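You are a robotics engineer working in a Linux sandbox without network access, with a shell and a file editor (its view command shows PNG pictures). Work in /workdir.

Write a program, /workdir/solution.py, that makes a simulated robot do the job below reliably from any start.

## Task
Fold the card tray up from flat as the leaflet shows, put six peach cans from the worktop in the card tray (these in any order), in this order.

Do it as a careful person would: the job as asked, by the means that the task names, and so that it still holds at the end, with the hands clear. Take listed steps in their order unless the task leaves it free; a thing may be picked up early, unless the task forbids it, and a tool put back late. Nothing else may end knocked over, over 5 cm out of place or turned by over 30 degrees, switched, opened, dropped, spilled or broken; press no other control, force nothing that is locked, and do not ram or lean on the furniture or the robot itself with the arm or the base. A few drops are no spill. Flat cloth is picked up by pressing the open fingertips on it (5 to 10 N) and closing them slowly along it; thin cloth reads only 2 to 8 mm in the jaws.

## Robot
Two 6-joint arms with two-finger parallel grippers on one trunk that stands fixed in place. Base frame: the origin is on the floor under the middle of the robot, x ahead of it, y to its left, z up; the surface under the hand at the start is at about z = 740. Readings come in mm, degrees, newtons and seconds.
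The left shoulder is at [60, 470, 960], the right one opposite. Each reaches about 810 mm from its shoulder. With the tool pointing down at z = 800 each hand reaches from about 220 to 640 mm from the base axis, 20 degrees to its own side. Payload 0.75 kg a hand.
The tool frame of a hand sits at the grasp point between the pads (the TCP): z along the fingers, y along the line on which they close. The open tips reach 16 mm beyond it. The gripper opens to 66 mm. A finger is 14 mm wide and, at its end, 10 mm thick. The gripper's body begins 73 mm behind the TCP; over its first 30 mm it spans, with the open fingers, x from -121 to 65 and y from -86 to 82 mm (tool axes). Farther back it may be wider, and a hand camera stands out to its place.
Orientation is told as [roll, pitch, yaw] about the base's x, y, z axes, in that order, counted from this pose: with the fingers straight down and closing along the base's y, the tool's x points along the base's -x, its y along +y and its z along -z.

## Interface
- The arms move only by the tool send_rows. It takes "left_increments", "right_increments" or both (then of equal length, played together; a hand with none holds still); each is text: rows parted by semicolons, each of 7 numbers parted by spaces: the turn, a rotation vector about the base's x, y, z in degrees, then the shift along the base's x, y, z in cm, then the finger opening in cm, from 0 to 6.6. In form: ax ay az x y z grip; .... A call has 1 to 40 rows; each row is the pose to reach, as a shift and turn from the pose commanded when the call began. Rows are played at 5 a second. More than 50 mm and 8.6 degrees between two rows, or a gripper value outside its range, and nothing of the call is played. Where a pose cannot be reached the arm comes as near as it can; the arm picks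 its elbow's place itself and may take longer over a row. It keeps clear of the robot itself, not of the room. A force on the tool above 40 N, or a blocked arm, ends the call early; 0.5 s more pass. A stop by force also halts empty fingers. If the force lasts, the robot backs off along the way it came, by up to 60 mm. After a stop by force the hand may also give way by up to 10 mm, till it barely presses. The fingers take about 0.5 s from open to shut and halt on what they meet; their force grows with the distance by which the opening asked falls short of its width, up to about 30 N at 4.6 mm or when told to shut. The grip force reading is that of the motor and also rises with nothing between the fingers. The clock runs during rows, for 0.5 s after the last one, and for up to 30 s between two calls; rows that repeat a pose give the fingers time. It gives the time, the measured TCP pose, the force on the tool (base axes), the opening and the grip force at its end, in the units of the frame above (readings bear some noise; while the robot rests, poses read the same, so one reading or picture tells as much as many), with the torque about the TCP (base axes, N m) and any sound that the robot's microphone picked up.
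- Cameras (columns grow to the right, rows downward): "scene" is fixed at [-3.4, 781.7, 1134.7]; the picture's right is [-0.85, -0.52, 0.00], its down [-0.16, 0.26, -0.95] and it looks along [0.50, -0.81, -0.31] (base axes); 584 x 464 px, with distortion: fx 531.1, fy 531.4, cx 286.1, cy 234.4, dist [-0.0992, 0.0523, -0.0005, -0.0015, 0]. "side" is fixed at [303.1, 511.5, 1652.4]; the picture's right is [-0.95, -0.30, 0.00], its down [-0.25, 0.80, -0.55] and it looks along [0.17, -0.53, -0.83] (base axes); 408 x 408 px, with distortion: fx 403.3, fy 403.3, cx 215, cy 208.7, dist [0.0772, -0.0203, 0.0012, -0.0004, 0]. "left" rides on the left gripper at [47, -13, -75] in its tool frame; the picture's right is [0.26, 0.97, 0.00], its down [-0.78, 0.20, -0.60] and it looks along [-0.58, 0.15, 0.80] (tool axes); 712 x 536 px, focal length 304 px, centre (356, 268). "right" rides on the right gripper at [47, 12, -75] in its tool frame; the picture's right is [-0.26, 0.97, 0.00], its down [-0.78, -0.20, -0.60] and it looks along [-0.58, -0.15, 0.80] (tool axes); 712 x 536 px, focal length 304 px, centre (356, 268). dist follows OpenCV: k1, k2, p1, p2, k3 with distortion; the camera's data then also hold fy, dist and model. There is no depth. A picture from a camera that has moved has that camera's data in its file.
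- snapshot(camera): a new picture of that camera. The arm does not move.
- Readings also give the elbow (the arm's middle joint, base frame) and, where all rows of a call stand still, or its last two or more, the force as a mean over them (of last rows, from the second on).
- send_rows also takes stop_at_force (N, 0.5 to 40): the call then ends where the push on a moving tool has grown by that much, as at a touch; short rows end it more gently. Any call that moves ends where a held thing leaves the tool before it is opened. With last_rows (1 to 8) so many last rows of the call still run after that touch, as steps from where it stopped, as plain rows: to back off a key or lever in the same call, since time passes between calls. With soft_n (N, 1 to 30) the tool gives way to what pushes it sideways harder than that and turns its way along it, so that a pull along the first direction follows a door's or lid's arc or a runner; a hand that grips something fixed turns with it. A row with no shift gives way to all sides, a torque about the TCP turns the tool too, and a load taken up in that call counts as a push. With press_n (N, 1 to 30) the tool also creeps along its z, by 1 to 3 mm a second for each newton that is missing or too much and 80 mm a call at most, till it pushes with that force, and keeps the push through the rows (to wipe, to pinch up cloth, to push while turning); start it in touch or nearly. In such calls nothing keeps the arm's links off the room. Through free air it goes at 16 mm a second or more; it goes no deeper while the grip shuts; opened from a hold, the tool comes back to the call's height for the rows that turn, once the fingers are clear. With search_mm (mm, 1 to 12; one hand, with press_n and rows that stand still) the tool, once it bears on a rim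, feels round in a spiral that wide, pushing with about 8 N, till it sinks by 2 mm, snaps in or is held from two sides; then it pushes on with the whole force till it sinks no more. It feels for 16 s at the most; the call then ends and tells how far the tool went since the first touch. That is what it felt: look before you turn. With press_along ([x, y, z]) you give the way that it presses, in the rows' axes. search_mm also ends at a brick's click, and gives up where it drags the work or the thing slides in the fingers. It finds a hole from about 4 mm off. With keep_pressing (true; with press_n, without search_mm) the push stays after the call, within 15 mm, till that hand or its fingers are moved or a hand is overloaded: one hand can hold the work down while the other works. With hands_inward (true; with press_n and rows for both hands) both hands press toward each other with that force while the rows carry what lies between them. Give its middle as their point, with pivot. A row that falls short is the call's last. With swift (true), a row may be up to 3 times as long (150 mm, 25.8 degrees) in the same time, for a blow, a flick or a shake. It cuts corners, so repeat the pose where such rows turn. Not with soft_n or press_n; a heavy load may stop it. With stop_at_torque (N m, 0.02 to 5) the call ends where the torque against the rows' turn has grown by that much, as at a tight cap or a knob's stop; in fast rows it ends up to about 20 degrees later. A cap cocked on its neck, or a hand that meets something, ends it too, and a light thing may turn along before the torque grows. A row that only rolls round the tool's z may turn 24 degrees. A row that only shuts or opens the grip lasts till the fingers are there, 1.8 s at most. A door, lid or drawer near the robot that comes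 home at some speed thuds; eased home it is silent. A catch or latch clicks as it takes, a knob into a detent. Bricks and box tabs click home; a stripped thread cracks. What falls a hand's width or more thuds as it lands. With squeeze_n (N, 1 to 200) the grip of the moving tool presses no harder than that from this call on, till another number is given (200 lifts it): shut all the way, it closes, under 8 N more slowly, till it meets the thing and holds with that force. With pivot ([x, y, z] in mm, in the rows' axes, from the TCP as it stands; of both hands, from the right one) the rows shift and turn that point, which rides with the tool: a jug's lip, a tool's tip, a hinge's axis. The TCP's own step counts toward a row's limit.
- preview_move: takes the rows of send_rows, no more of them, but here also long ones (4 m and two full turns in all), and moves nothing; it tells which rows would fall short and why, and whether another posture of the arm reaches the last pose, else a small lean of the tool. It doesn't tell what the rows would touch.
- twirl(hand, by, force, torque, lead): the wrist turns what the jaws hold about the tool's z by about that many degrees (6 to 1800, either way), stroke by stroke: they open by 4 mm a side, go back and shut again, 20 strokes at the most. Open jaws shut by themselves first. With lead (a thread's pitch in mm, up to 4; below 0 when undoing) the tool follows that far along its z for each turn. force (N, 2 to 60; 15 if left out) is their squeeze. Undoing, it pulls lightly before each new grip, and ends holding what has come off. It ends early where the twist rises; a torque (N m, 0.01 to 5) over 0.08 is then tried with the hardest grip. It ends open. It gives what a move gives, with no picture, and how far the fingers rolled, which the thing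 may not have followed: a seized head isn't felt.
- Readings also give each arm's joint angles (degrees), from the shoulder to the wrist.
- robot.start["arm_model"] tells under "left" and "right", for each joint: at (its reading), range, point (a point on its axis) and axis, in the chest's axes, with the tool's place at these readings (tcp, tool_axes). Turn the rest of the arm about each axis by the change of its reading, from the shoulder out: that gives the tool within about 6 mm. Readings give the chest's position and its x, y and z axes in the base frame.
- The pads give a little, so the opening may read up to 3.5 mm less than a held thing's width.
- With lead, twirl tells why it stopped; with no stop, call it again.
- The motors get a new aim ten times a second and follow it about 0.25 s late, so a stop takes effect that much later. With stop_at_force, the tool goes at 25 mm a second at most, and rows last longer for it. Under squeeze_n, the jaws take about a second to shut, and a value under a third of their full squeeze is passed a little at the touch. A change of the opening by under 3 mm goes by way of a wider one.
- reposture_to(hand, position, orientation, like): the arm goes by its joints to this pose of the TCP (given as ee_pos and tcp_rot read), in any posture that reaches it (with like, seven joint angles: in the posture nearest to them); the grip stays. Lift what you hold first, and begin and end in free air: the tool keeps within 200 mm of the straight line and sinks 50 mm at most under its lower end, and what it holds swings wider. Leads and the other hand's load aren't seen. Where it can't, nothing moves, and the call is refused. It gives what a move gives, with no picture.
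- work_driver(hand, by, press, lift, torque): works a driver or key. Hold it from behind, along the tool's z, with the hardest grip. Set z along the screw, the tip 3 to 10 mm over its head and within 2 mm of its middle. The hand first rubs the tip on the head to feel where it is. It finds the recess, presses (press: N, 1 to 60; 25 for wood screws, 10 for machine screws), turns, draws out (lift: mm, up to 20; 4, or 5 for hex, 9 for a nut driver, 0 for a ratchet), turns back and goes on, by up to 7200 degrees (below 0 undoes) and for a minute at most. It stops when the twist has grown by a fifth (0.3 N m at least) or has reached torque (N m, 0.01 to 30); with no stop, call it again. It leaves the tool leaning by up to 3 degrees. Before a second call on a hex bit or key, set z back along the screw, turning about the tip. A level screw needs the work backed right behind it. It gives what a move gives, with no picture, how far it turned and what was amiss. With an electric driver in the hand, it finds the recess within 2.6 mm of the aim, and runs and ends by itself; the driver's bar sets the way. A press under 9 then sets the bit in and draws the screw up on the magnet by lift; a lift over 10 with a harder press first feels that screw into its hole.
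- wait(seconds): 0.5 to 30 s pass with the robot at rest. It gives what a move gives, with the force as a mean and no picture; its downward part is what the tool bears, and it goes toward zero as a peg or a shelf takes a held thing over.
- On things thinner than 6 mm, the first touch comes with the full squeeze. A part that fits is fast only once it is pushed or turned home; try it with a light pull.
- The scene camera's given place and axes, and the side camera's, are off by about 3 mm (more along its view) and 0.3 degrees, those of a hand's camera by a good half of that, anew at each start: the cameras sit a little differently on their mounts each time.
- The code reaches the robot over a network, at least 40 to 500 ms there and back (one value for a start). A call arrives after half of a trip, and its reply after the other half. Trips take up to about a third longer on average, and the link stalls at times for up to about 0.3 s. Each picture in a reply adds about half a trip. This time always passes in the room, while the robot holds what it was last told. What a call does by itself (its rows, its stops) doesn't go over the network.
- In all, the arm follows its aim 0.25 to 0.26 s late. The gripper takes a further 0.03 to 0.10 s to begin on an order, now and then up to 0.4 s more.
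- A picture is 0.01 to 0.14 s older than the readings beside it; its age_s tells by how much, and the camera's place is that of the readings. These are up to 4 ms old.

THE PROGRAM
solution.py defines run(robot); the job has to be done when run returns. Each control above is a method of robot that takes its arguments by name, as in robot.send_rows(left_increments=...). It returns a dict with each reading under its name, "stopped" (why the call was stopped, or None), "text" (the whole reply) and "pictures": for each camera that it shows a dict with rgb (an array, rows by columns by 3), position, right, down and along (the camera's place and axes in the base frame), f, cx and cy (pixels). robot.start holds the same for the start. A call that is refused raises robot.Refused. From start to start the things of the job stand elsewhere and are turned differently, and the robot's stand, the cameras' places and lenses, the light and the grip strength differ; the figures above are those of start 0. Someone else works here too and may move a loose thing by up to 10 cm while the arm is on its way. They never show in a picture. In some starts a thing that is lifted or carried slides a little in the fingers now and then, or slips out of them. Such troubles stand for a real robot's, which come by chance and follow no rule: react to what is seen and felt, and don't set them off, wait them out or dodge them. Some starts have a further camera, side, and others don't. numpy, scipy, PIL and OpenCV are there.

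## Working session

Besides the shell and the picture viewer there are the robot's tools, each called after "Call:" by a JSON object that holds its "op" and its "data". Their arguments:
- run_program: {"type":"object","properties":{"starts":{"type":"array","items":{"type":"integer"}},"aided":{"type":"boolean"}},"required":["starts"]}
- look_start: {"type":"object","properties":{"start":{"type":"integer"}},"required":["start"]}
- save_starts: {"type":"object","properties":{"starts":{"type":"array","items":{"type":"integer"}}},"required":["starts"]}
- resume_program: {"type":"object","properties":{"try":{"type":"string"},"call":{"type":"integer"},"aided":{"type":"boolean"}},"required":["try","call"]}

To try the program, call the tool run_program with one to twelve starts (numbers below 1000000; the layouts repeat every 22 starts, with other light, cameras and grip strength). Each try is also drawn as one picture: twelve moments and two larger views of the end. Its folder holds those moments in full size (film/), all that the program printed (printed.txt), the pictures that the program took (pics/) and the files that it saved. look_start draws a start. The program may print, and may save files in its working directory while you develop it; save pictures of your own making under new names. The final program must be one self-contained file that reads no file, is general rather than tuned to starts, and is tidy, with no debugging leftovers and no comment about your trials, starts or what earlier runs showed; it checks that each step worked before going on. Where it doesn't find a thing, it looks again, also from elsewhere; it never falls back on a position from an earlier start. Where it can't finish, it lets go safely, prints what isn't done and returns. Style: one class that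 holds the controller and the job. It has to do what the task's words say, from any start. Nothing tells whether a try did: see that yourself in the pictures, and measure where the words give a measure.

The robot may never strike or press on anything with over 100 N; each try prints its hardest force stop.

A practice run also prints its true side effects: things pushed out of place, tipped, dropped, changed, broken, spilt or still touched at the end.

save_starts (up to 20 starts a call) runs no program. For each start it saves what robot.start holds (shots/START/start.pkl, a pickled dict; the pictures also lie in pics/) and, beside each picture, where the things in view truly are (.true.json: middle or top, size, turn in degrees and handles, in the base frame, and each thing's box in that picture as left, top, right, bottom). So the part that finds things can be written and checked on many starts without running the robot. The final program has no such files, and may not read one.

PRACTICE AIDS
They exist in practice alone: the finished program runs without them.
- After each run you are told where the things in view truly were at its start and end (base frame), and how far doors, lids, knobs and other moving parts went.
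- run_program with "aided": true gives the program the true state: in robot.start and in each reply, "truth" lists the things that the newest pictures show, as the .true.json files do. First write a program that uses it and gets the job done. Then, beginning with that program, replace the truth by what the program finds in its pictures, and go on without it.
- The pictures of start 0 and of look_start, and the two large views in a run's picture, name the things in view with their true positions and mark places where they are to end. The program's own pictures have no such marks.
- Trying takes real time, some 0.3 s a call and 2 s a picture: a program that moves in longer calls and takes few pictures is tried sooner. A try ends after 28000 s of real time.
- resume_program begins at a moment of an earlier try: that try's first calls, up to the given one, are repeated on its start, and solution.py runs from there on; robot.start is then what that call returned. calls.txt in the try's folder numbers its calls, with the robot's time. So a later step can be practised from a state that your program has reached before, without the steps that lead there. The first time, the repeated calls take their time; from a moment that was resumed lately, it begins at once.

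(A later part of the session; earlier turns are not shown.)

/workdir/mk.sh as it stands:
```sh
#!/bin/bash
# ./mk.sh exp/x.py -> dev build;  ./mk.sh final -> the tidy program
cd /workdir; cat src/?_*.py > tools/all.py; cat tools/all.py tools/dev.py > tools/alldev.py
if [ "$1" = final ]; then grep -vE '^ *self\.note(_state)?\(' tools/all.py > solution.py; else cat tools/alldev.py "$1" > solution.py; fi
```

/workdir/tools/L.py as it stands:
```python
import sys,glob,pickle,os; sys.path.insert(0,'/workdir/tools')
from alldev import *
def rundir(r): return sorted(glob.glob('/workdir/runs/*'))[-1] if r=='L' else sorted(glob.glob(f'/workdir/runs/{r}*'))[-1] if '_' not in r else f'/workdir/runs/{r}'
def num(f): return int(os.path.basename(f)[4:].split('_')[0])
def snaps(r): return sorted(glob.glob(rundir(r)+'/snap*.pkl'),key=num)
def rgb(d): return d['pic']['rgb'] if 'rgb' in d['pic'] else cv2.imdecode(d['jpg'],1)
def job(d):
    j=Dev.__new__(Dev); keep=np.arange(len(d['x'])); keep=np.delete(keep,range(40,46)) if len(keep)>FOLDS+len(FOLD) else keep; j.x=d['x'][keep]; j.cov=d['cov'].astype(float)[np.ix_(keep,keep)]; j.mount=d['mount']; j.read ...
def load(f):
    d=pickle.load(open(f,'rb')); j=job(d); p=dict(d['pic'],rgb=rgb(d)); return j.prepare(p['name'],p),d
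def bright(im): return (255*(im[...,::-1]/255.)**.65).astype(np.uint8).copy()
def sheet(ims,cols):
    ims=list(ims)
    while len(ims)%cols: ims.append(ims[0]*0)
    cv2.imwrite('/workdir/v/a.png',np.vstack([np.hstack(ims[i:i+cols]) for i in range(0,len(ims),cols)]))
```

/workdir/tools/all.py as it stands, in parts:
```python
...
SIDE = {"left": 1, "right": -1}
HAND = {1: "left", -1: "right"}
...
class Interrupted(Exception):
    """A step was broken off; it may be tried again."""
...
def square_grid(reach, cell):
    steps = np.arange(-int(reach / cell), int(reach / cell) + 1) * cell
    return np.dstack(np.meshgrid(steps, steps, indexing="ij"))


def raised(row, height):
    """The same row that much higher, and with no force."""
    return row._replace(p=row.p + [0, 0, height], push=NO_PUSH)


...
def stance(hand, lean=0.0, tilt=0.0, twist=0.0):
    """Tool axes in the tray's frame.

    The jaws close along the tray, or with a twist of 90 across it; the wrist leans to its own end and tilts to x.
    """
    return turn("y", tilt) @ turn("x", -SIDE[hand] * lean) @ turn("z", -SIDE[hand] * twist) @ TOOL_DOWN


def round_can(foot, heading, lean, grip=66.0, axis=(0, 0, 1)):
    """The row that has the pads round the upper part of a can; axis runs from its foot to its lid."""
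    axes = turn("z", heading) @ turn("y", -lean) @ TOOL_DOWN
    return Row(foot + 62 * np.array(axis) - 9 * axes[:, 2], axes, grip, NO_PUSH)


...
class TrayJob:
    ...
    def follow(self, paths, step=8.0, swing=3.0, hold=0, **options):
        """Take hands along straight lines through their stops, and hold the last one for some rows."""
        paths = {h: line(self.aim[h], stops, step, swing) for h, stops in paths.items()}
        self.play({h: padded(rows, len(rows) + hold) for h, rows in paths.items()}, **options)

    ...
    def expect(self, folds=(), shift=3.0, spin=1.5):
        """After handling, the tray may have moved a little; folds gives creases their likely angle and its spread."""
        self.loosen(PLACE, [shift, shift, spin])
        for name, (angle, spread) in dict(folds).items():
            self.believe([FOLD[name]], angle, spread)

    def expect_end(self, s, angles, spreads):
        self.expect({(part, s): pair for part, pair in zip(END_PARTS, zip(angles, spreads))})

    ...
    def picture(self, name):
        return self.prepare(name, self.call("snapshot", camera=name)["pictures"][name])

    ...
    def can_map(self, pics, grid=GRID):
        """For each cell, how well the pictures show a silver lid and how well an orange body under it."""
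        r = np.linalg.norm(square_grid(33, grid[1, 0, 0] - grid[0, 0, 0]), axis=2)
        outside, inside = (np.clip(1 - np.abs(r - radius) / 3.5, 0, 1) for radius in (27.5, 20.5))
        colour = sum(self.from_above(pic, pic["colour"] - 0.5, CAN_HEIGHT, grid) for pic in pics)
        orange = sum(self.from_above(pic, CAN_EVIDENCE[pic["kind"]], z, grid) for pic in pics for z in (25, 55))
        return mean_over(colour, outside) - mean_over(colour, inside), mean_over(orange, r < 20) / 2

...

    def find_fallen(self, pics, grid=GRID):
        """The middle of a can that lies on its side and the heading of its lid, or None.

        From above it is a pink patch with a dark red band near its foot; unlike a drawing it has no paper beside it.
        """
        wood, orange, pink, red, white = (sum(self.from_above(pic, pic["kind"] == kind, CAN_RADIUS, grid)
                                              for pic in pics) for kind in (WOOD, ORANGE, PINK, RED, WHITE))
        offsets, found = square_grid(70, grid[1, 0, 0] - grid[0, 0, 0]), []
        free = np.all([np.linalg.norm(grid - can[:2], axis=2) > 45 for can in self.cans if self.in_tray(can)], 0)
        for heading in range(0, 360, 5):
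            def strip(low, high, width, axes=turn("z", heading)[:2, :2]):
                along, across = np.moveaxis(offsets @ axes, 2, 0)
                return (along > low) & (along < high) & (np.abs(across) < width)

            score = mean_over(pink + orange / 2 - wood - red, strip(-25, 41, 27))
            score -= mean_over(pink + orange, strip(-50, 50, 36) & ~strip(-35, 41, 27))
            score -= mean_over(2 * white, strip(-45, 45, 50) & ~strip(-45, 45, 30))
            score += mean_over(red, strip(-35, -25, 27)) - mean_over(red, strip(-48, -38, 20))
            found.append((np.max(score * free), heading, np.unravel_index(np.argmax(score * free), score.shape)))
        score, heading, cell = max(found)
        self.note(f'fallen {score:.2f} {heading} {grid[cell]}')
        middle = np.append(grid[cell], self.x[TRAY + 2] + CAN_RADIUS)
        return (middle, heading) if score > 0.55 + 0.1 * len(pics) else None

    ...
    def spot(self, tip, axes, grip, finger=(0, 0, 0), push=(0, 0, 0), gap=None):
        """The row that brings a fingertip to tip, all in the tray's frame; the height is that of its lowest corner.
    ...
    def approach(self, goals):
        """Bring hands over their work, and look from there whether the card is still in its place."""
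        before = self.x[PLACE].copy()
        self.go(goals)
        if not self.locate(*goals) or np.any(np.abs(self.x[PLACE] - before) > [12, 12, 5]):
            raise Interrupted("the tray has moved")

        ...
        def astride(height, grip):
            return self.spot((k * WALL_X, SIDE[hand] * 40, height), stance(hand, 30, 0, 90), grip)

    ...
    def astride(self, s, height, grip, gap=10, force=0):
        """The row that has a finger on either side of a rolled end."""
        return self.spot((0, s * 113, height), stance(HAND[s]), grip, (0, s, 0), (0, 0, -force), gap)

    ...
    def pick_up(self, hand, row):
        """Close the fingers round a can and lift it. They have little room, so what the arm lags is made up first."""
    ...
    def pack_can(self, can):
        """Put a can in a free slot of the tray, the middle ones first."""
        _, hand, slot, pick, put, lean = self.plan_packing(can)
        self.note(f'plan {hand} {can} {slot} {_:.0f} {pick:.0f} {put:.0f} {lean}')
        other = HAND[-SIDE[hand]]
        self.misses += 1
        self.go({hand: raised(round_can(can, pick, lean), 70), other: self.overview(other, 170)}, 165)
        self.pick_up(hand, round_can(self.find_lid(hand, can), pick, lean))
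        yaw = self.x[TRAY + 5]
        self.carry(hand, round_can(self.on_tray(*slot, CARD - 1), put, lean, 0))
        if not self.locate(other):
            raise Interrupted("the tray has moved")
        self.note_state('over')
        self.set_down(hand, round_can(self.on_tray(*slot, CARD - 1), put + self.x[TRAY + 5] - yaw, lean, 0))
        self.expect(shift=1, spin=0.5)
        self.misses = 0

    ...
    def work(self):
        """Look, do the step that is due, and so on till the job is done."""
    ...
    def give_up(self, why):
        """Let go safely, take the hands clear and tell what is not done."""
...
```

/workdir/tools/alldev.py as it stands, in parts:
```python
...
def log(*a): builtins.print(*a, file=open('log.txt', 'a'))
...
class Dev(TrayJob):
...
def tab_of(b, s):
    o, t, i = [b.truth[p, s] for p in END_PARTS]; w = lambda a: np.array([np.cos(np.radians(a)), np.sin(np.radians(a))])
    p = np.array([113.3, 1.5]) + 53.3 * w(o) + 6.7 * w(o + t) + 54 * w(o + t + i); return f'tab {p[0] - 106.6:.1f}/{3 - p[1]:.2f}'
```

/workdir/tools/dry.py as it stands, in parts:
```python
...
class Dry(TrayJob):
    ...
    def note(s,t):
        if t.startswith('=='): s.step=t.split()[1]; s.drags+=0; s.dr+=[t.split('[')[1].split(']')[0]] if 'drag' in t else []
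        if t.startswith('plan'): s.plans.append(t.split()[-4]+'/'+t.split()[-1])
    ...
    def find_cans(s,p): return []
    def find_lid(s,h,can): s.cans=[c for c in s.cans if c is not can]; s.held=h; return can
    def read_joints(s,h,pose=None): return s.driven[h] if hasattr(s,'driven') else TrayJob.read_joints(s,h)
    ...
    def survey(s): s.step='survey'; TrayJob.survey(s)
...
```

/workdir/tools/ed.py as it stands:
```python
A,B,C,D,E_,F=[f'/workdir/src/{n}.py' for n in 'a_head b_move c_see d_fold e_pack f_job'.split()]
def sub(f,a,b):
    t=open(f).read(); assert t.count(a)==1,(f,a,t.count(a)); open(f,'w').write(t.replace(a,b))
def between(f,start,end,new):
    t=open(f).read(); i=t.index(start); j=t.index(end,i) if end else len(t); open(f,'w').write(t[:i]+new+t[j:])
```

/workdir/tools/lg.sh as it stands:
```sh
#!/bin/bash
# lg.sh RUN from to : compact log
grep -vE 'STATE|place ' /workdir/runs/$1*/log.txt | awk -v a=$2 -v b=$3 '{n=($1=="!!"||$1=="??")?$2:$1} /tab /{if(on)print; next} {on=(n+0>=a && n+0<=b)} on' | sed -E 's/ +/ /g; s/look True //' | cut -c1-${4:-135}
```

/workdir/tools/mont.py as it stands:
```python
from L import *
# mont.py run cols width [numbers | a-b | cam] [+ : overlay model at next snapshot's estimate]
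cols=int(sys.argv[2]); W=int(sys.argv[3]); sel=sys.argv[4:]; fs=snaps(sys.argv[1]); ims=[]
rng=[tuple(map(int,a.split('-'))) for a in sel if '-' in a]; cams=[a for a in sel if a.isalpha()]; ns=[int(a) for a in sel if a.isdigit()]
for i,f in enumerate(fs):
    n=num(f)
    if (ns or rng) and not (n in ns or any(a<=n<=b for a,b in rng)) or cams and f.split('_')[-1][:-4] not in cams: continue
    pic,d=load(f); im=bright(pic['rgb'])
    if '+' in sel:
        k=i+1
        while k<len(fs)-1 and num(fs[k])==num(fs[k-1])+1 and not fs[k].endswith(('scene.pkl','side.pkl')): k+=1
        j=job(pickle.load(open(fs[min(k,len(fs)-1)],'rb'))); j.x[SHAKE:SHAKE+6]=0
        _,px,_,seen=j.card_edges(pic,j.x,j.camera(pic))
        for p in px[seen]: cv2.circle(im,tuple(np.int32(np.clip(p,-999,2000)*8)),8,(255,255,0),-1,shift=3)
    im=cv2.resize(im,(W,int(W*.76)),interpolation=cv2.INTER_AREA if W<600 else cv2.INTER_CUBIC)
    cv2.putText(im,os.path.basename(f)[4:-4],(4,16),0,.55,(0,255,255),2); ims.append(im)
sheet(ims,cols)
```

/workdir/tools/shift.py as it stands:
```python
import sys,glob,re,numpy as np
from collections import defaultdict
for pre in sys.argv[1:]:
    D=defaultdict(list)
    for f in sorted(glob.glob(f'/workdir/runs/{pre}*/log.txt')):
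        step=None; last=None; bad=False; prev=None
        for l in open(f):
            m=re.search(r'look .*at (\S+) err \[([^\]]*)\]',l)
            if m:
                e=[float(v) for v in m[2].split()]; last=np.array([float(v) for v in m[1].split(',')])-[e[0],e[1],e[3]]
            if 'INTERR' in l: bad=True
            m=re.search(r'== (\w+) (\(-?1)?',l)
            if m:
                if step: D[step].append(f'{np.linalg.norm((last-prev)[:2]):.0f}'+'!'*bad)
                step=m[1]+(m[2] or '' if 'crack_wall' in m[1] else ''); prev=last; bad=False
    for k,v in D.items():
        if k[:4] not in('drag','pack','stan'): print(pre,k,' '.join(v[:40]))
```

Call:
{"op": "run_program", "data": {"starts": [137,140,158,133], "aided": true}}

```text
start 137: the program ran to its end; ended at 1262 s after 626 calls; force stops 0; side effects: none; picture: runs/065_start137/film.png
truly, at the start (base frame, mm): card tray middle [395.0, -16.0, 741.0], turned -73.0 degrees; peach can middle [601.0, -292.0, 785.0], turned -125.0 degrees; card tray inside top [399.0, -15.0, 743.0], turned -73.0 degrees; peach can middle [300.0, -341.0, 785.0], turned -112.0 degrees; peach can middle [414.0, 335.0, 785.0], turned -86.0 degrees; peach can middle [388.0, -288.0, 785.0], turned -76.0 degrees; peach can middle [496.0, 304.0, 785.0], turned -57.0 degrees; peach can middle [325.0, 288.0, 785.0], turned -129.0 degrees; card tray left wall top middle [345.0, 147.0, 741.0], turned to 0.0 degrees (shut 90.0, open 0.0); card tray left inner wall middle [336.0, 175.0, 741.0], turned to 0.0 degrees (shut 90.0, open 0.0); card tray left outer wall middle [354.0, 118.0, 741.0], turned to 0.0 degrees (shut 90.0, open 0.0); card tray left front ear middle [255.0, 92.0, 741.0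], turned to 0.0 degrees (shut 90.0, open 0.0); card tray left back ear middle [450.0, 152.0, 741.0], turned to 0.0 degrees (shut 90.0, open 0.0); card tray front wall middle [296.0, -46.0, 741.0], turned to 0.0 degrees (shut 90.0, open 0.0); card tray right front ear middle [340.0, -184.0, 741.0], turned to 0.0 degrees (shut 90.0, open 0.0); card tray back wall middle [493.0, 15.0, 741.0], turned to 0.0 degrees (shut 90.0, open 0.0)
truly, at the end (base frame, mm): card tray middle [407.0, 47.0, 741.0], turned -90.0 degrees; peach can middle [447.0, 48.0, 788.0], turned -171.0 degrees; peach can middle [371.0, 46.0, 788.0], turned -135.0 degrees; peach can middle [444.0, -20.0, 788.0], turned 32.0 degrees; peach can middle [443.0, 111.0, 788.0], turned -118.0 degrees; peach can middle [369.0, 114.0, 788.0], turned -84.0 degrees; peach can middle [371.0, -18.0, 788.0], turned -94.0 degrees; card tray left wall top middle [407.0, 158.0, 795.0], turned to 88.6 degrees (shut 90.0, open 0.0); card tray right wall top middle [408.0, -63.0, 795.0], turned to 88.3 degrees (shut 90.0, open 0.0); card tray left outer wall middle [407.0, 161.0, 768.0], turned to 89.5 degrees (shut 90.0, open 0.0); card tray right outer wall middle [408.0, -66.0, 768.0], turned to 89.5 degrees (shut 90.0, open 0.0); card tray left inner wall middle [407.0, 154.0, 769.0], turned to 90.7 degrees (shut 90.0, open 0.0); card tray right inner wall middle [408.0, -59.0, 769.0], turned to 90.9 degrees (shut 90.0, open 0.0)
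truly, parts that move: card tray left wall top turns from 90 (shut) to 0 (open) degrees: 0 at the start, 0 to 98.4 on the way, 88.6 at the end; card tray left inner wall turns from 90 (shut) to 0 (open) degrees: 0 at the start, 0 to 109 on the way, 90.7 at the end; card tray left outer wall turns from 90 (shut) to 0 (open) degrees: 0 at the start, -0.1 to 90.5 on the way, 89.5 at the end; card tray left front ear turns from 90 (shut) to 0 (open) degrees: 0 at the start, -37.1 to 147.5 on the way, 89.6 at the end; card tray left back ear turns from 90 (shut) to 0 (open) degrees: 0 at the start, -16.3 to 147 on the way, 89.6 at the end; card tray front wall turns from 90 (shut) to 0 (open) degrees: 0 at the start, 0 to 148.8 on the way, 89.3 at the end; card tray right front ear turns from 90 (shut) to 0 (open) degrees: 0 at the start, -37.1 to 147.1 on the way, 89.6 at the end; card tray back wall turns from 90 (shut) to 0 (open) degrees: 0 at the start, 0 to 148.1 on the way, 87 at the end
{'drag_flat': 1, 'crack_wall': 5, 'raise_wall': 2, 'turn_ears': 2, 'drag_by_wall': 2, 'crack_end': 2, 'raise_end': 2, 'roll_end': 2, 'seat_end': 2, 'pack_can': 8, 'recover': 2}

start 140: the program ran to its end; ended at 1326 s after 571 calls; force stops 0; side effects: none; picture: runs/065_start140/film.png
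truly, at the start (base frame, mm): card tray middle [440.0, -47.0, 741.0], turned -87.0 degrees; peach can middle [460.0, 247.0, 785.0], turned -90.0 degrees; card tray inside top [444.0, -47.0, 743.0], turned -87.0 degrees; peach can middle [663.0, 231.0, 785.0], turned -5.0 degrees; peach can middle [379.0, 262.0, 785.0], turned -129.0 degrees; peach can middle [453.0, -357.0, 785.0], turned -70.0 degrees; peach can middle [367.0, -326.0, 785.0], turned -115.0 degrees; peach can middle [624.0, -339.0, 785.0], turned -106.0 degrees; card tray left front ear middle [332.0, 92.0, 741.0], turned to 0.0 degrees (shut 90.0, open 0.0); card tray left inner wall middle [430.0, 152.0, 741.0], turned to 0.0 degrees (shut 90.0, open 0.0); card tray left wall top middle [432.0, 123.0, 741.0], turned to 0.0 degrees (shut 90.0, open 0.0); card tray left outer wall middle [433.0, 93.0, 741.0], turned to 0.0 degrees (shut 90.0, open 0.0); card tray right inner wall middle [450.0, -246.0, 741.0], turned to 0.0 degrees (shut 90.0, open 0.0); card tray right wall top middle [449.0, -217.0, 741.0], turned to 0.0 degrees (shut 90.0, open 0.0); card tray right front ear middle [346.0, -196.0, 741.0], turned to 0.0 degrees (shut 90.0, open 0.0); card tray right outer wall middle [447.0, -187.0, 741.0], turned to 0.0 degrees (shut 90.0, open 0.0)
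truly, at the end (base frame, mm): card tray middle [395.0, -80.0, 741.0], turned -91.0 degrees; peach can middle [434.0, -77.0, 788.0], turned 136.0 degrees; peach can middle [359.0, -77.0, 788.0], turned -80.0 degrees; peach can middle [430.0, -142.0, 788.0], turned -30.0 degrees; peach can middle [433.0, -13.0, 788.0], turned -47.0 degrees; peach can middle [356.0, -144.0, 788.0], turned -71.0 degrees; peach can middle [359.0, -14.0, 788.0], turned -32.0 degrees; card tray right wall top middle [394.0, -190.0, 795.0], turned to 89.2 degrees (shut 90.0, open 0.0); card tray left wall top middle [396.0, 31.0, 795.0], turned to 89.2 degrees (shut 90.0, open 0.0); card tray right outer wall middle [394.0, -193.0, 768.0], turned to 89.4 degrees (shut 90.0, open 0.0); card tray left outer wall middle [396.0, 34.0, 768.0], turned to 89.4 degrees (shut 90.0, open 0.0); card tray left inner wall middle [396.0, 27.0, 769.0], turned to 90.0 degrees (shut 90.0, open 0.0); tank lid middle [403.0, -624.0, 760.0], turned -90.0 degrees; ice tube middle [523.0, -620.0, 799.0], turned -75.0 degrees
truly, parts that move: card tray left front ear turns from 90 (shut) to 0 (open) degrees: 0 at the start, -33.5 to 147.7 on the way, 89.6 at the end; card tray left inner wall turns from 90 (shut) to 0 (open) degrees: 0 at the start, 0 to 110.3 on the way, 90 at the end; card tray left wall top turns from 90 (shut) to 0 (open) degrees: 0 at the start, 0 to 98.6 on the way, 89.2 at the end; card tray left outer wall turns from 90 (shut) to 0 (open) degrees: 0 at the start, -0.2 to 90.5 on the way, 89.4 at the end; card tray right inner wall turns from 90 (shut) to 0 (open) degrees: 0 at the start, -0.1 to 109.3 on the way, 90.1 at the end; card tray right wall top turns from 90 (shut) to 0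 (open) degrees: 0 at the start, 0 to 98.1 on the way, 89.2 at the end; card tray right front ear turns from 90 (shut) to 0 (open) degrees: 0 at the start, -33.5 to 147.3 on the way, 89.6 at the end; card tray right outer wall turns from 90 (shut) to 0 (open) degrees: 0 at the start, -0.2 to 91.2 on the way, 89.4 at the end
{'drag_flat': 1, 'crack_wall': 4, 'raise_wall': 2, 'turn_ears': 2, 'crack_end': 2, 'raise_end': 2, 'roll_end': 2, 'seat_end': 2, 'drag_by_wall': 1, 'pack_can': 7, 'recover': 1}

start 158: the program ran to its end; ended at 1195 s after 594 calls; force stops 0; side effects: none; picture: runs/065_start158/film.png
truly, at the start (base frame, mm): card tray middle [513.0, -46.0, 741.0], turned 97.0 degrees; peach can middle [437.0, -318.0, 785.0], turned -84.0 degrees; card tray inside top [509.0, -46.0, 743.0], turned 97.0 degrees; peach can middle [547.0, -321.0, 785.0], turned -149.0 degrees; peach can middle [431.0, 282.0, 785.0], turned -114.0 degrees; peach can middle [404.0, -398.0, 785.0], turned -110.0 degrees; peach can middle [510.0, 266.0, 785.0], turned -89.0 degrees; peach can middle [644.0, 276.0, 785.0], turned -53.0 degrees; card tray left back ear middle [429.0, -201.0, 741.0], turned to 0.0 degrees (shut 90.0, open 0.0); card tray right back ear middle [395.0, 86.0, 741.0], turned to 0.0 degrees (shut 90.0, open 0.0); card tray back wall middle [411.0, -57.0, 741.0], turned to 0.0 degrees (shut 90.0, open 0.0); card tray left outer wall middle [529.0, -185.0, 741.0], turned to 0.0 degrees (shut 90.0, open 0.0); card tray left wall top middle [533.0, -214.0, 741.0], turned to 0.0 degrees (shut 90.0, open 0.0); card tray left inner wall middle [536.0, -243.0, 741.0], turned to 0.0 degrees (shut 90.0, open 0.0); card tray right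 wall top middle [494.0, 123.0, 741.0], turned to 0.0 degrees (shut 90.0, open 0.0); card tray right outer wall middle [497.0, 94.0, 741.0], turned to 0.0 degrees (shut 90.0, open 0.0)
truly, at the end (base frame, mm): card tray middle [430.0, -56.0, 741.0], turned 94.0 degrees; peach can middle [467.0, -52.0, 788.0], turned -70.0 degrees; peach can middle [392.0, -60.0, 788.0], turned 162.0 degrees; peach can middle [471.0, -119.0, 788.0], turned -46.0 degrees; peach can middle [460.0, 12.0, 788.0], turned -159.0 degrees; peach can middle [395.0, -128.0, 788.0], turned -116.0 degrees; peach can middle [387.0, 5.0, 788.0], turned -79.0 degrees; card tray right wall top middle [422.0, 54.0, 795.0], turned to 87.8 degrees (shut 90.0, open 0.0); card tray left wall top middle [437.0, -166.0, 795.0], turned to 88.2 degrees (shut 90.0, open 0.0); card tray right outer wall middle [422.0, 57.0, 768.0], turned to 89.5 degrees (shut 90.0, open 0.0); card tray left outer wall middle [438.0, -169.0, 768.0], turned to 89.5 degrees (shut 90.0, open 0.0); card tray left inner wall middle [437.0, -162.0, 769.0], turned to 91.0 degrees (shut 90.0, open 0.0); tank lid middle [453.0, -624.0, 760.0], turned -90.0 degrees
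truly, parts that move: card tray left back ear turns from 90 (shut) to 0 (open) degrees: 0 at the start, -28.4 to 149 on the way, 89.6 at the end; card tray right back ear turns from 90 (shut) to 0 (open) degrees: 0 at the start, -28.4 to 147.7 on the way, 89.6 at the end; card tray back wall turns from 90 (shut) to 0 (open) degrees: 0 at the start, 0 to 146.9 on the way, 89.5 at the end; card tray left outer wall turns from 90 (shut) to 0 (open) degrees: 0 at the start, -0.2 to 90.5 on the way, 89.5 at the end; card tray left wall top turns from 90 (shut) to 0 (open) degrees: 0 at the start, 0 to 98.3 on the way, 88.2 at the end; card tray left inner wall turns from 90 (shut) to 0 (open) degrees: 0 at the start, 0 to 110 on the way, 91 at the end; card tray right wall top turns from 90 (shut) to 0 (open) degrees: 0 at the start, 0 to 98.6 on the way, 87.8 at the end; card tray right outer wall turns from 90 (shut) to 0 (open) degrees: 0 at the start, -0.1 to 90.5 on the way, 89.5 at the end
{'drag_flat': 1, 'crack_wall': 4, 'raise_wall': 2, 'turn_ears': 2, 'drag_by_wall': 2, 'crack_end': 2, 'raise_end': 2, 'roll_end': 2, 'seat_end': 2, 'pack_can': 7, 'recover': 1}

start 133: the program ran to its end; ended at 1252 s after 593 calls; force stops 0; side effects: none; picture: runs/065_start133/film.png
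truly, at the start (base frame, mm): card tray middle [392.0, -11.0, 741.0], turned -119.0 degrees; peach can middle [530.0, -296.0, 785.0], turned -134.0 degrees; card tray inside top [395.0, -13.0, 743.0], turned -119.0 degrees; peach can middle [410.0, 297.0, 785.0], turned -90.0 degrees; peach can middle [327.0, 276.0, 785.0], turned -124.0 degrees; peach can middle [523.0, 326.0, 785.0], turned -34.0 degrees; peach can middle [303.0, -340.0, 785.0], turned -114.0 degrees; peach can middle [394.0, -289.0, 785.0], turned -49.0 degrees; card tray left front ear middle [373.0, 165.0, 741.0], turned to 0.0 degrees (shut 90.0, open 0.0); card tray left wall top middle [474.0, 137.0, 741.0], turned to 0.0 degrees (shut 90.0, open 0.0); card tray left inner wall middle [489.0, 163.0, 741.0], turned to 0.0 degrees (shut 90.0, open 0.0); card tray left outer wall middle [460.0, 111.0, 741.0], turned to 0.0 degrees (shut 90.0, open 0.0); card tray front wall middle [302.0, 39.0, 741.0], turned to 0.0 degrees (shut 90.0, open 0.0); card tray right outer wall middle [324.0, -133.0, 741.0], turned to 0.0 degrees (shut 90.0, open 0.0); card tray right wall top middle [309.0, -159.0, 741.0], turned to 0.0 degrees (shut 90.0, open 0.0); card tray left back ear middle [551.0, 66.0, 741.0], turned to 0.0 degrees (shut 90.0, open 0.0)
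truly, at the end (base frame, mm): card tray middle [424.0, 44.0, 741.0], turned -91.0 degrees; peach can middle [461.0, 42.0, 788.0], turned -15.0 degrees; peach can middle [388.0, 42.0, 788.0], turned -128.0 degrees; peach can middle [458.0, -24.0, 788.0], turned 62.0 degrees; peach can middle [462.0, 106.0, 788.0], turned -120.0 degrees; peach can middle [386.0, 109.0, 788.0], turned -65.0 degrees; peach can middle [385.0, -23.0, 788.0], turned -57.0 degrees; card tray left wall top middle [426.0, 154.0, 795.0], turned to 88.2 degrees (shut 90.0, open 0.0); card tray right wall top middle [423.0, -67.0, 795.0], turned to 88.3 degrees (shut 90.0, open 0.0); card tray left front ear middle [384.0, 154.0, 767.0], turned to 89.6 degrees (shut 90.0, open 0.0); card tray left outer wall middle [426.0, 157.0, 768.0], turned to 89.5 degrees (shut 90.0, open 0.0); card tray right outer wall middle [423.0, -70.0, 768.0], turned to 89.5 degrees (shut 90.0, open 0.0); card tray left inner wall middle [426.0, 150.0, 769.0], turned to 91.0 degrees (shut 90.0, open 0.0); card tray right inner wall middle [423.0, -63.0, 769.0], turned to 90.9 degrees (shut 90.0, open 0.0); tank lid middle [353.0, -574.0, 760.0], turned -90.0 degrees; ice tube middle [473.0, -570.0, 799.0], turned -75.0 degrees
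truly, parts that move: card tray left front ear turns from 90 (shut) to 0 (open) degrees: 0 at the start, -35.3 to 147.7 on the way, 89.6 at the end; card tray left wall top turns from 90 (shut) to 0 (open) degrees: 0 at the start, 0 to 98.2 on the way, 88.2 at the end; card tray left inner wall turns from 90 (shut) to 0 (open) degrees: 0 at the start, 0 to 109.8 on the way, 91 at the end; card tray left outer wall turns from 90 (shut) to 0 (open) degrees: 0 at the start, -0.2 to 90.5 on the way, 89.5 at the end; card tray front wall turns from 90 (shut) to 0 (open) degrees: 0 at the start, 0 to 148.4 on the way, 89.2 at the end; card tray right outer wall turns from 90 (shut) to 0 (open) degrees: 0 at the start, -0.2 to 90.5 on the way, 89.5 at the end; card tray right wall top turns from 90 (shut) to 0 (open) degrees: 0 at the start, 0 to 98.9 on the way, 88.3 at the end; card tray left back ear turns from 90 (shut) to 0 (open) degrees: 0 at the start, -28.2 to 146.9 on the way, 89.6 at the end
{'drag_flat': 1, 'crack_wall': 6, 'raise_wall': 2, 'turn_ears': 2, 'crack_end': 2, 'raise_end': 2, 'roll_end': 2, 'seat_end': 2, 'drag_by_wall': 1, 'pack_can': 6}
```

```bash
cd /workdir; cat > tools/sum.sh <<'E'
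#!/bin/bash
for d in /workdir/runs/$1*; do echo "--- ${d: -3} walls $(grep -B6 -m1 '== turn_ears' $d/log.txt | grep look | tail -1 | grep -oE 'W[+-][0-9]+(/[0-9]+)?' | tr '\n' ' ') side $(grep -oP 'side \K\S+ then \S+' $d/log.txt | sed 's/ then /,/' | tr '\n' ' ')"
grep -E ' tab |heard' $d/log.txt | sed -E 's/ +/ /g; s/.*heard: ([^]]*).*/\1/; s/ tab / /; s/squeezed/sq/; s/ -?1 (lock|off|seated)/\1/; s/click, click./CLICK/' | tr '\n' ' '; echo
awk '/ == /{step=$0} /INTERRUPTED|Traceback|Error|odd/{print substr(step,1,40) " -> " substr($0,1,95)}' $d/log.txt; done
E
chmod +x tools/*.sh; tools/sum.sh 065; python tools/shift.py 065
```

```text
--- 133 walls W+91 W-89/88  side 1.8,1.1 0.6,0.9 1.0,0.9 -0.3,0.6 -0.3,-0.7 0.8,1.0 
 1 sq 0.5/-0.06 CLICK lock 0.5/1.10 off -0.8/1.03 seated -0.8/1.89  -1 sq 0.5/-0.00 CLICK lock 0.5/1.05 off -0.7/0.99 seated -0.8/1.93 
--- 137 walls W+88/88 W-89/89  side -0.1,-1.9 -0.4,0.6 0.6,0.7 0.3,0.7 0.3,-0.4 0.7,0.1 0.7,0.8 -0.3,0.4 
 1 sq 0.5/0.02 CLICK lock 0.4/1.01 off -0.7/0.99 seated -0.7/2.11  -1 sq 0.5/0.01 CLICK lock 0.5/1.01 off -0.7/0.96 seated -0.7/1.95 
464 == pack_can (array([ 396. , -288. ,  -> 471 INTERRUPTED stopped in row 7 (right hand): the held thing left the tool; the commanded pose
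515 == pack_can (array([417. , 336. , 73 -> 522 INTERRUPTED stopped in row 7 (left hand): the held thing left the tool; the commanded pose 
--- 140 walls W+88 W-89/88  side -0.8,-0.0 -1.1,0.5 0.3,0.1 -0.0,0.9 0.1,0.4 -0.4,-0.4 
 -1 sq 0.5/-0.01 CLICK lock 0.5/1.03 off -0.7/0.99 seated -0.7/2.15  1 sq 0.4/-0.12 CLICK lock 0.4/1.10 off -0.8/1.06 seated -0.8/2.09 
375 == pack_can (array([ 369., -324.,  7 -> 377 INTERRUPTED the can has moved
--- 158 walls W+87/86 W-88/88  side -0.1,0.7 -1.3,3.5 -0.9,-1.3 0.5,0.1 -1.1,-1.2 1.2,1.2 0.3,0.0 
 -1 sq 0.4/-0.08 CLICK lock 0.5/1.01 off -0.7/0.98 seated -0.7/2.02  1 sq -3.3/-0.30 CLICK lock 0.5/1.04 off -0.7/1.00 seated -0.7/1.95 
424 == pack_can (array([432. , 282. , 74 -> 430 INTERRUPTED the fingers missed the can
065 crack_wall(1 2 1 1 1 1 2 3 1 0
065 raise_wall 8 7 9 9 9 9 8 10
065 crack_wall(-1 3 4 3 3 2 4 4 3 4 2
065 turn_ears 6 7 7 9 6 8 7 6
065 crack_end 4 1 4 2 1 2 2 4
065 raise_end 6 6 4 3 6 3 3 5
065 roll_end 4 3 7 4 4 4 5 7
065 seat_end 2 3 2 2 2 2 1 1
```

```bash
cd /workdir; tools/lg.sh 065_start158 420 462 190; ls runs/065_start158/snap4[23]*
```

```text
424 cans 510,267(0,1) 438,-318(1,0) 432,282(1,0) 549,-321(2,0) 645,276(1,0) 471,-51(4,1)
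424 == pack_can (array([432. , 282. , 740.4]),)
424 plan left [432. 282. 740.4] (-37, 0) 13 43 -44 30
428 side -1.3 then 3.5
 430 grip l(34,325,70) lag(-7,1,-13) F19 g0 | 430,-56,4 
430 INTERRUPTED the fingers missed the can
438 at 432,-56,4 err [ 1.7 -0.1 0.4 0. ] W+87 W-90 E++89 E-+89/90 O+89/89 T+89/88 I+89/91 E+-89 E--89/90 O-90/90 T-89/88 I-89/91
444 cans 510,267(0,1) 438,210(2,0) 438,-318(1,0) 549,-321(2,0) 645,276(1,0) 471,-51(4,1)
444 == pack_can (array([438. , 210. , 740.4]),)
444 plan left [438. 210. 740.4] (-37, 0) 13 35 -44 30
448 side -0.9 then -1.3
 450 grip l(27,269,55) lag(-1,-1,2) F6 g52 | 430,-56,4 
 452 up l(27,269,172) lag(-0,-1,-0) F6 g52 | 430,-56,4 
455 at 432,-56,4 err [1.5 0.2 0.4 0. ] W+87/87 W-90/90 E++89 E-+89/90 O+89/89 T+89/88 I+89/91 E+-89 E--89 O-90 T-89/88 I-89/91
 456 over l(-36,-2,177) lag(1,-1,-3) F10 g52 | 430,-56,4 
runs/065_start158/snap420_left.pkl
runs/065_start158/snap421_right.pkl
runs/065_start158/snap423_left.pkl
runs/065_start158/snap424_right.pkl
runs/065_start158/snap426_left.pkl
runs/065_start158/snap430_side.pkl
runs/065_start158/snap436_scene.pkl
runs/065_start158/snap437_left.pkl
runs/065_start158/snap438_right.pkl
```

```bash
cd /workdir/tools; python - <<'E'
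from L import *
for n in (424,426,430,437):
    f=glob.glob(f'/workdir/runs/065_start158/snap{n}_*')[0]; d=pickle.load(open(f,'rb'))
    print(n,f[-10:],[t['centre'][:2] for t in d['raw'] if t['name']=='peach can' and t['centre'][1]>100])
E
sed -n 424,431p ../runs/065_start158/calls.txt | cut -c1-120; python mont.py 065_start158 2 600 426 430
```

```text
424 _right.pkl [[431.0, 282.0], [510.0, 266.0], [644.0, 276.0]]
426 6_left.pkl [[433.0, 262.0], [510.0, 266.0], [644.0, 276.0]]
430 0_side.pkl [[427.0, 222.0], [510.0, 266.0], [644.0, 276.0]]
437 7_left.pkl [[436.0, 210.0], [510.0, 266.0], [644.0, 276.0]]
424 947.5 s snapshot
425 952.8 s send_rows
426 952.9 s snapshot
427 954.6 s send_rows
428 956.6 s send_rows
429 958.4 s send_rows
430 958.5 s snapshot
431 960.1 s send_rows
```

View /workdir/v/a.png

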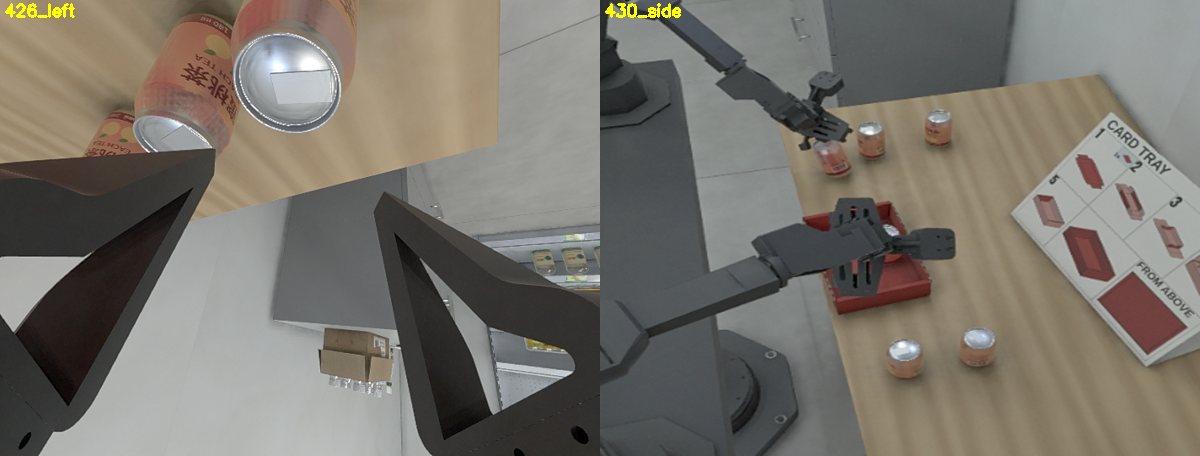

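```bash
cd /workdir; python - <<'E'
import sys; sys.path.insert(0,'tools')
from ed import *
between(C,'    def find_lid','    def find_fallen','''    def find_lid(self, hand, foot, leeway):
        """Look closely at a can that should stand under a hand, within some leeway of a place; returns its foot."""
        offsets = square_grid(60, 1.0)
        lid, _ = self.can_map([self.picture(hand)], foot[:2] + offsets)
        lid[np.linalg.norm(offsets, axis=2) > 24] = 0
        off = offsets[np.unravel_index(lid.argmax(), lid.shape)]
        self.note(f'lid {lid.max():.2f} {off}')
        if lid.max() < 0.4 or np.linalg.norm(off) > leeway:
            raise Interrupted("the can has moved")
        return foot + [*off, 0]

''')
sub(E_,'''        self.pick_up(hand, round_can(self.find_lid(hand, can), pick, lean))
''','''        can = self.find_lid(hand, can, 18)
        self.follow({hand: [raised(round_can(can, pick, lean), 56)]}, 10)
        self.pick_up(hand, round_can(self.find_lid(hand, can, 4), pick, lean))
''')
t=open('tools/dry.py').read().replace("def find_lid(s,h,can):","def find_lid(s,h,can,l):"); open('tools/dry.py','w').write(t)
E
cat > exp/fault.py <<'E'
class X(Dev):
    done=None
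    def once(s,k):
        s.done=s.done or set(); new=k not in s.done; s.done.add(k); return new
    def note_state(s,tag):
        Dev.note_state(s,tag)
        if tag in('squeezed','lock','off','seated'):
            e=SIDE[s.moved[0]]
            if ('inner',e) in s.fresh: log('        ',e,tag,tab_of(s,e))
    def raise_wall(s,k,h):
        Dev.raise_wall(s,k,h)
        if k==1 and s.once('over'):
            s.survey(); Dev.raise_wall(s,k,h)
    def turn_ears(s,e):
        if s.once(('ear',e)):
            k=-1 if e==1 else 1; log('FAULT ear',k,e)
            s.approach({HAND[e]: s.spot((0, e * 150, 110), stance(HAND[e], 15), 66)})
            s.expect({("ear", k, e): (85, 8)})
            s.approach({HAND[e]: s.spot((-k * 25, e * 150, 85), stance(HAND[e], 10, 0, 90), 0)})
        else: Dev.turn_ears(s,e)
    def stroke_end(s,e,th):
        if s.once(('lock',e)):
            h=HAND[e]; log('FAULT lock',e)
            s.follow({h:[s.astride(e,z,38,th) for z in (20,12)]},4,hold=3)
            if e==1: s.follow({h:[s.astride(e,12,18,18)]},4,hold=30)
            s.follow({h: [s.astride(e, 6, 66)] * 3 + [s.astride(e, 80, 66, -4)]}, 12); s.note_state('off')
            s.stroked.add(e); s.expect_end(e, (90, 85, 95), (3, 5, 5))
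        else: Dev.stroke_end(s,e,th)
@guarded
def run(robot):
    b=X(robot)
    try: b.work()
    except Unfinished as u: b.give_up(u)
    print(dict(b.tries))
E
./mk.sh exp/fault.py
```

```text
(no output)
```

Call:
{"op": "run_program", "data": {"starts": [141,142], "aided": true}}

```text
start 141: the program ran to its end; ended at 1741 s after 830 calls; force stops 6, the hardest at 40 N; side effects: none; picture: runs/066_start141/film.png
truly, at the start (base frame, mm): card tray middle [405.0, -49.0, 741.0], turned -80.0 degrees; peach can middle [563.0, 243.0, 785.0], turned -9.0 degrees; card tray inside top [409.0, -48.0, 743.0], turned -80.0 degrees; peach can middle [401.0, -318.0, 785.0], turned -46.0 degrees; peach can middle [326.0, 300.0, 785.0], turned -140.0 degrees; peach can middle [573.0, -323.0, 785.0], turned -133.0 degrees; peach can middle [415.0, 282.0, 785.0], turned -85.0 degrees; peach can middle [303.0, -346.0, 785.0], turned -117.0 degrees; card tray left outer wall middle [380.0, 89.0, 741.0], turned to 0.0 degrees (shut 90.0, open 0.0); card tray left wall top middle [375.0, 118.0, 741.0], turned to 0.0 degrees (shut 90.0, open 0.0); card tray left inner wall middle [370.0, 147.0, 741.0], turned to 0.0 degrees (shut 90.0, open 0.0); card tray left front ear middle [279.0, 75.0, 741.0], turned to 0.0 degrees (shut 90.0, open 0.0); card tray right inner wall middle [440.0, -245.0, 741.0], turned to 0.0 degrees (shut 90.0, open 0.0); card tray right wall top middle [435.0, -216.0, 741.0], turned to 0.0 degrees (shut 90.0, open 0.0); card tray left back ear middle [480.0, 111.0, 741.0], turned to 0.0 degrees (shut 90.0, open 0.0); card tray right outer wall middle [430.0, -187.0, 741.0], turned to 0.0 degrees (shut 90.0, open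 0.0)
truly, at the end (base frame, mm): card tray middle [434.0, -10.0, 741.0], turned -90.0 degrees; peach can middle [473.0, -12.0, 788.0], turned 124.0 degrees; peach can middle [397.0, -11.0, 788.0], turned -28.0 degrees; peach can middle [471.0, 55.0, 788.0], turned -113.0 degrees; peach can middle [395.0, 57.0, 788.0], turned -33.0 degrees; peach can middle [469.0, -78.0, 788.0], turned -53.0 degrees; peach can middle [398.0, -75.0, 788.0], turned -81.0 degrees; card tray left wall top middle [434.0, 101.0, 795.0], turned to 88.2 degrees (shut 90.0, open 0.0); card tray right wall top middle [433.0, -120.0, 795.0], turned to 88.8 degrees (shut 90.0, open 0.0); card tray left outer wall middle [434.0, 104.0, 768.0], turned to 89.5 degrees (shut 90.0, open 0.0); card tray right outer wall middle [433.0, -123.0, 768.0], turned to 89.4 degrees (shut 90.0, open 0.0); card tray left inner wall middle [434.0, 97.0, 769.0], turned to 91.0 degrees (shut 90.0, open 0.0); tank lid middle [353.0, -574.0, 760.0], turned -90.0 degrees; ice tube middle [473.0, -570.0, 799.0], turned -75.0 degrees
truly, parts that move: card tray left outer wall turns from 90 (shut) to 0 (open) degrees: 0 at the start, -0.2 to 90.8 on the way, 89.5 at the end; card tray left wall top turns from 90 (shut) to 0 (open) degrees: 0 at the start, 0 to 98 on the way, 88.2 at the end; card tray left inner wall turns from 90 (shut) to 0 (open) degrees: 0 at the start, 0 to 109.7 on the way, 91 at the end; card tray left front ear turns from 90 (shut) to 0 (open) degrees: 0 at the start, -47 to 148.4 on the way, 89.6 at the end; card tray right inner wall turns from 90 (shut) to 0 (open) degrees: 0 at the start, -0.3 to 110.3 on the way, 90.5 at the end; card tray right wall top turns from 90 (shut) to 0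 (open) degrees: 0 at the start, -0.2 to 98.5 on the way, 88.8 at the end; card tray left back ear turns from 90 (shut) to 0 (open) degrees: 0 at the start, -12.1 to 148.5 on the way, 89.6 at the end; card tray right outer wall turns from 90 (shut) to 0 (open) degrees: 0 at the start, -0.2 to 90.5 on the way, 89.4 at the end
{'crack_wall': 6, 'raise_wall': 2, 'turn_ears': 4, 'crack_end': 2, 'raise_end': 2, 'roll_end': 10, 'recover': 13, 'seat_end': 2, 'drag_by_wall': 1, 'pack_can': 7}

start 142: the program ran to its end; ended at 1429 s after 715 calls; force stops 2, the hardest at 40 N; side effects: none; picture: runs/066_start142/film.png
truly, at the start (base frame, mm): card tray middle [394.0, -21.0, 741.0], turned 85.0 degrees; peach can middle [267.0, 265.0, 785.0], turned -140.0 degrees; card tray inside top [390.0, -21.0, 743.0], turned 85.0 degrees; peach can middle [254.0, -384.0, 785.0], turned -120.0 degrees; peach can middle [468.0, 232.0, 785.0], turned -36.0 degrees; peach can middle [307.0, -300.0, 785.0], turned -98.0 degrees; peach can middle [476.0, -369.0, 785.0], turned -109.0 degrees; peach can middle [366.0, 241.0, 785.0], turned -85.0 degrees; card tray right back ear middle [305.0, 131.0, 741.0], turned to 0.0 degrees (shut 90.0, open 0.0); card tray right outer wall middle [406.0, 118.0, 741.0], turned to 0.0 degrees (shut 90.0, open 0.0); card tray right wall top middle [408.0, 148.0, 741.0], turned to 0.0 degrees (shut 90.0, open 0.0); card tray right inner wall middle [411.0, 177.0, 741.0], turned to 0.0 degrees (shut 90.0, open 0.0); card tray left inner wall middle [377.0, -220.0, 741.0], turned to 0.0 degrees (shut 90.0, open 0.0); card tray left wall top middle [379.0, -191.0, 741.0], turned to 0.0 degrees (shut 90.0, open 0.0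); card tray back wall middle [291.0, -13.0, 741.0], turned to 0.0 degrees (shut 90.0, open 0.0); card tray left outer wall middle [382.0, -161.0, 741.0], turned to 0.0 degrees (shut 90.0, open 0.0)
truly, at the end (base frame, mm): card tray middle [404.0, -100.0, 741.0], turned 94.0 degrees; peach can middle [441.0, -96.0, 788.0], turned -91.0 degrees; peach can middle [368.0, -103.0, 788.0], turned 140.0 degrees; peach can middle [445.0, -161.0, 788.0], turned -72.0 degrees; peach can middle [437.0, -33.0, 788.0], turned -177.0 degrees; peach can middle [361.0, -37.0, 788.0], turned -112.0 degrees; peach can middle [370.0, -166.0, 788.0], turned -54.0 degrees; card tray left wall top middle [412.0, -210.0, 795.0], turned to 87.5 degrees (shut 90.0, open 0.0); ice tube middle [423.0, -620.0, 799.0], turned -75.0 degrees; card tray right wall top middle [396.0, 10.0, 795.0], turned to 88.1 degrees (shut 90.0, open 0.0); tank lid middle [303.0, -624.0, 760.0], turned -90.0 degrees; card tray left outer wall middle [412.0, -213.0, 768.0], turned to 89.5 degrees (shut 90.0, open 0.0); card tray left inner wall middle [411.0, -206.0, 769.0], turned to 91.7 degrees (shut 90.0, open 0.0); card tray right outer wall middle [396.0, 13.0, 768.0], turned to 89.5 degrees (shut 90.0, open 0.0); card tray left front ear middle [455.0, -207.0, 769.0], turned to 89.6 degrees (shut 90.0, open 0.0); card tray back wall middle [327.0, -105.0, 768.0], turned to 89.6 degrees (shut 90.0, open 0.0)
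truly, parts that move: card tray right back ear turns from 90 (shut) to 0 (open) degrees: 0 at the start, -35.4 to 148.5 on the way, 89.6 at the end; card tray right outer wall turns from 90 (shut) to 0 (open) degrees: 0 at the start, -0.2 to 90.5 on the way, 89.5 at the end; card tray right wall top turns from 90 (shut) to 0 (open) degrees: 0 at the start, -0.1 to 98.6 on the way, 88.1 at the end; card tray right inner wall turns from 90 (shut) to 0 (open) degrees: 0 at the start, 0 to 110.4 on the way, 91.2 at the end; card tray left inner wall turns from 90 (shut) to 0 (open) degrees: 0 at the start, 0 to 109.7 on the way, 91.7 at the end; card tray left wall top turns from 90 (shut) to 0 (open) degrees: 0 at the start, -0.1 to 98.4 on the way, 87.5 at the end; card tray back wall turns from 90 (shut) to 0 (open) degrees: 0 at the start, 0 to 148.4 on the way, 89.6 at the end; card tray left outer wall turns from 90 (shut) to 0 (open) degrees: 0 at the start, -0.2 to 90.8 on the way, 89.5 at the end
{'crack_wall': 5, 'raise_wall': 2, 'drag_by_wall': 2, 'turn_ears': 4, 'crack_end': 2, 'raise_end': 2, 'roll_end': 6, 'recover': 3, 'seat_end': 2, 'pack_can': 7}
```

```bash
cd /workdir; tools/sum.sh 066 | cut -c1-330; grep -h 'lid ' runs/066*/log.txt | awk '{$1="";$2="";print}' | tr -d '\n' | tr -s ' '; echo; grep -A3 'FAULT ear' runs/066*/log.txt | grep look | sed -E 's/.*start//; s/err.*\] //' | cut -c1-150
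```

```text
--- 141 walls W+87/86 W-91/90  side -1.3,-2.3 -0.2,-0.2 -0.2,-0.1 1.6,1.5 -0.2,1.0 0.7,0.9 
off -10.9/-70.97  1 sq 0.5/-0.05 CLICK lock 0.5/1.03 off -0.7/0.96 seated -0.8/1.91 off -5.3/-80.01  -1 sq 0.4/-0.12 CLICK lock 0.5/1.03 off -0.7/0.99 seated -0.8/1.98 
319 == roll_end (1,) -> 326 INTERRUPTED stopped in row 8 (left hand): the force on the tool passed its limit at 40 N (t
334 == roll_end (1,) -> 341 INTERRUPTED stopped in row 9 (right hand): the force on the tool passed its limit at 40 N (
349 == roll_end (1,) -> 356 INTERRUPTED stopped in row 10 (right hand): the force on the tool passed its limit at 40 N 
370 == roll_end (1,) -> 377 INTERRUPTED stopped in row 8 (right hand): the force on the tool passed its limit at 40 N (
385 == roll_end (1,) -> 392 INTERRUPTED stopped in row 9 (right hand): the force on the tool passed its limit at 40 N (
406 == roll_end (1,) -> 413 INTERRUPTED stopped in row 9 (right hand): the force on the tool passed its limit at 40 N (
455 == seat_end (1,) -> 461 INTERRUPTED the left arm cannot reach [416.  -5. 870.]
455 == seat_end (1,) -> 463 INTERRUPTED the left arm cannot reach [417.  -4. 870.]
455 == seat_end (1,) -> 465 INTERRUPTED the left arm cannot reach [417.  -5. 870.]
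455 == seat_end (1,) -> 467 INTERRUPTED the left arm cannot reach [417.  -5. 870.]
455 == seat_end (1,) -> 469 INTERRUPTED the left arm cannot reach [417.  -5. 870.]
455 == seat_end (1,) -> 471 INTERRUPTED the left arm cannot reach [417.  -6. 870.]
592 == pack_can (array([ 303. , -345. ,  -> 594 INTERRUPTED the can has moved
--- 142 walls W+89/89 W-89/88  side -0.8,-0.3 -0.7,-1.0 -0.3,0.0 -1.2,-0.6 -1.0,-0.4 0.4,0.8 
off -4.8/-80.64  -1 sq 0.5/-0.05 CLICK lock 0.5/1.01 off -0.6/0.98 seated -0.7/1.95 off -12.2/-68.44  1 sq 0.4/-0.14 CLICK lock 0.5/1.03 off -0.7/0.98 seated -0.7/1.91 
317 == roll_end (-1,) -> 324 INTERRUPTED stopped in row 9 (left hand): the force on the tool passed its limit at 40 N (t
332 == roll_end (-1,) -> 339 INTERRUPTED stopped in row 11 (left hand): the force on the tool passed its limit at 40 N (
667 == pack_can (array([ 480. , -369. ,  -> 669 INTERRUPTED the can has moved
 0.27 [ -3. -23.] 0.85 [-4. -1.] 0.83 [ 0. -1.] 0.83 [1. 2.] 0.84 [-1. 0.] 0.87 [2. 0.] 0.86 [0. 0.] 0.87 [-1. 0.] 0.87 [1. 0.] 0.79 [0. 0.] 0.77 [ 0. -1.] 0.90 [ 3. -6.] 0.89 [0. 0.] 0.90 [0. 1.] 0.90 [0. 0.] 0.87 [-1. -1.] 0.87 [0. 0.] 0.89 [-1. 2.] 0.88 [-1. -1.] 0.85 [-1. 1.] 0.84 [0. 0.] 0.85 [0. 0.] 0.84 [0. 0.] 0.00 [-60. -60.] 0.84 [ 1. -1.] 0.84 [0. 0.]
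141/log.txt-192 look True at 389,-43,10 W+87/86 W-91/90 E++-13/-12 E-+-23/-24 E+--13 E---30/-24
141/log.txt-195 look True at 389,-43,10 W+87/86 W-91/90 E++-13/-12 E-+-24/-24 E+--13 E---30/-24
141/log.txt-199 look True at 389,-43,10 W+87/86 W-91/90 E++-13/-12 E-+-24/-24 E+--13 E---30/-24
141/log.txt-227 look True at 385,-46,9 W+84/84 W-86/86 E++87 E-+87/87 E+--13/-12 E---16/-24
141/log.txt-230 look True at 383,-48,9 W+84/84 W-86/86 E++87 E-+87/87 E+--12/-12 E---24/-24
141/log.txt-234 look True at 383,-48,9 W+84/84 W-87/86 E++87/87 E-+87/87 E+--12 E---24/-24
142/log.txt-191 look True at 403,-39,-1 W+89/89 W-89/88 E++-27/-26 E-+-18/-18 E+--25 E---16/-18
142/log.txt-194 look True at 403,-39,-1 W+89/89 W-89/88 E++-27/-26 E-+-18/-18 E+--25 E---17/-18
142/log.txt-198 look True at 403,-39,-1 W+89 W-89/88 E++-27/-26 E-+-18/-18 E+--25/-26 E---17/-18
142/log.txt-226 look True at 401,-41,-2 W+86/86 W-86/86 E++86 E-+85/87 E+--26/-26 E---16/-18
142/log.txt-229 look True at 399,-42,-2 W+86/86 W-86/86 E++86 E-+85/87 E+--25/-26 E---17/-18
142/log.txt-233 look True at 399,-42,-2 W+86 W-86/86 E++86/86 E-+85/87 E+--26/-26 E---17/-18
```

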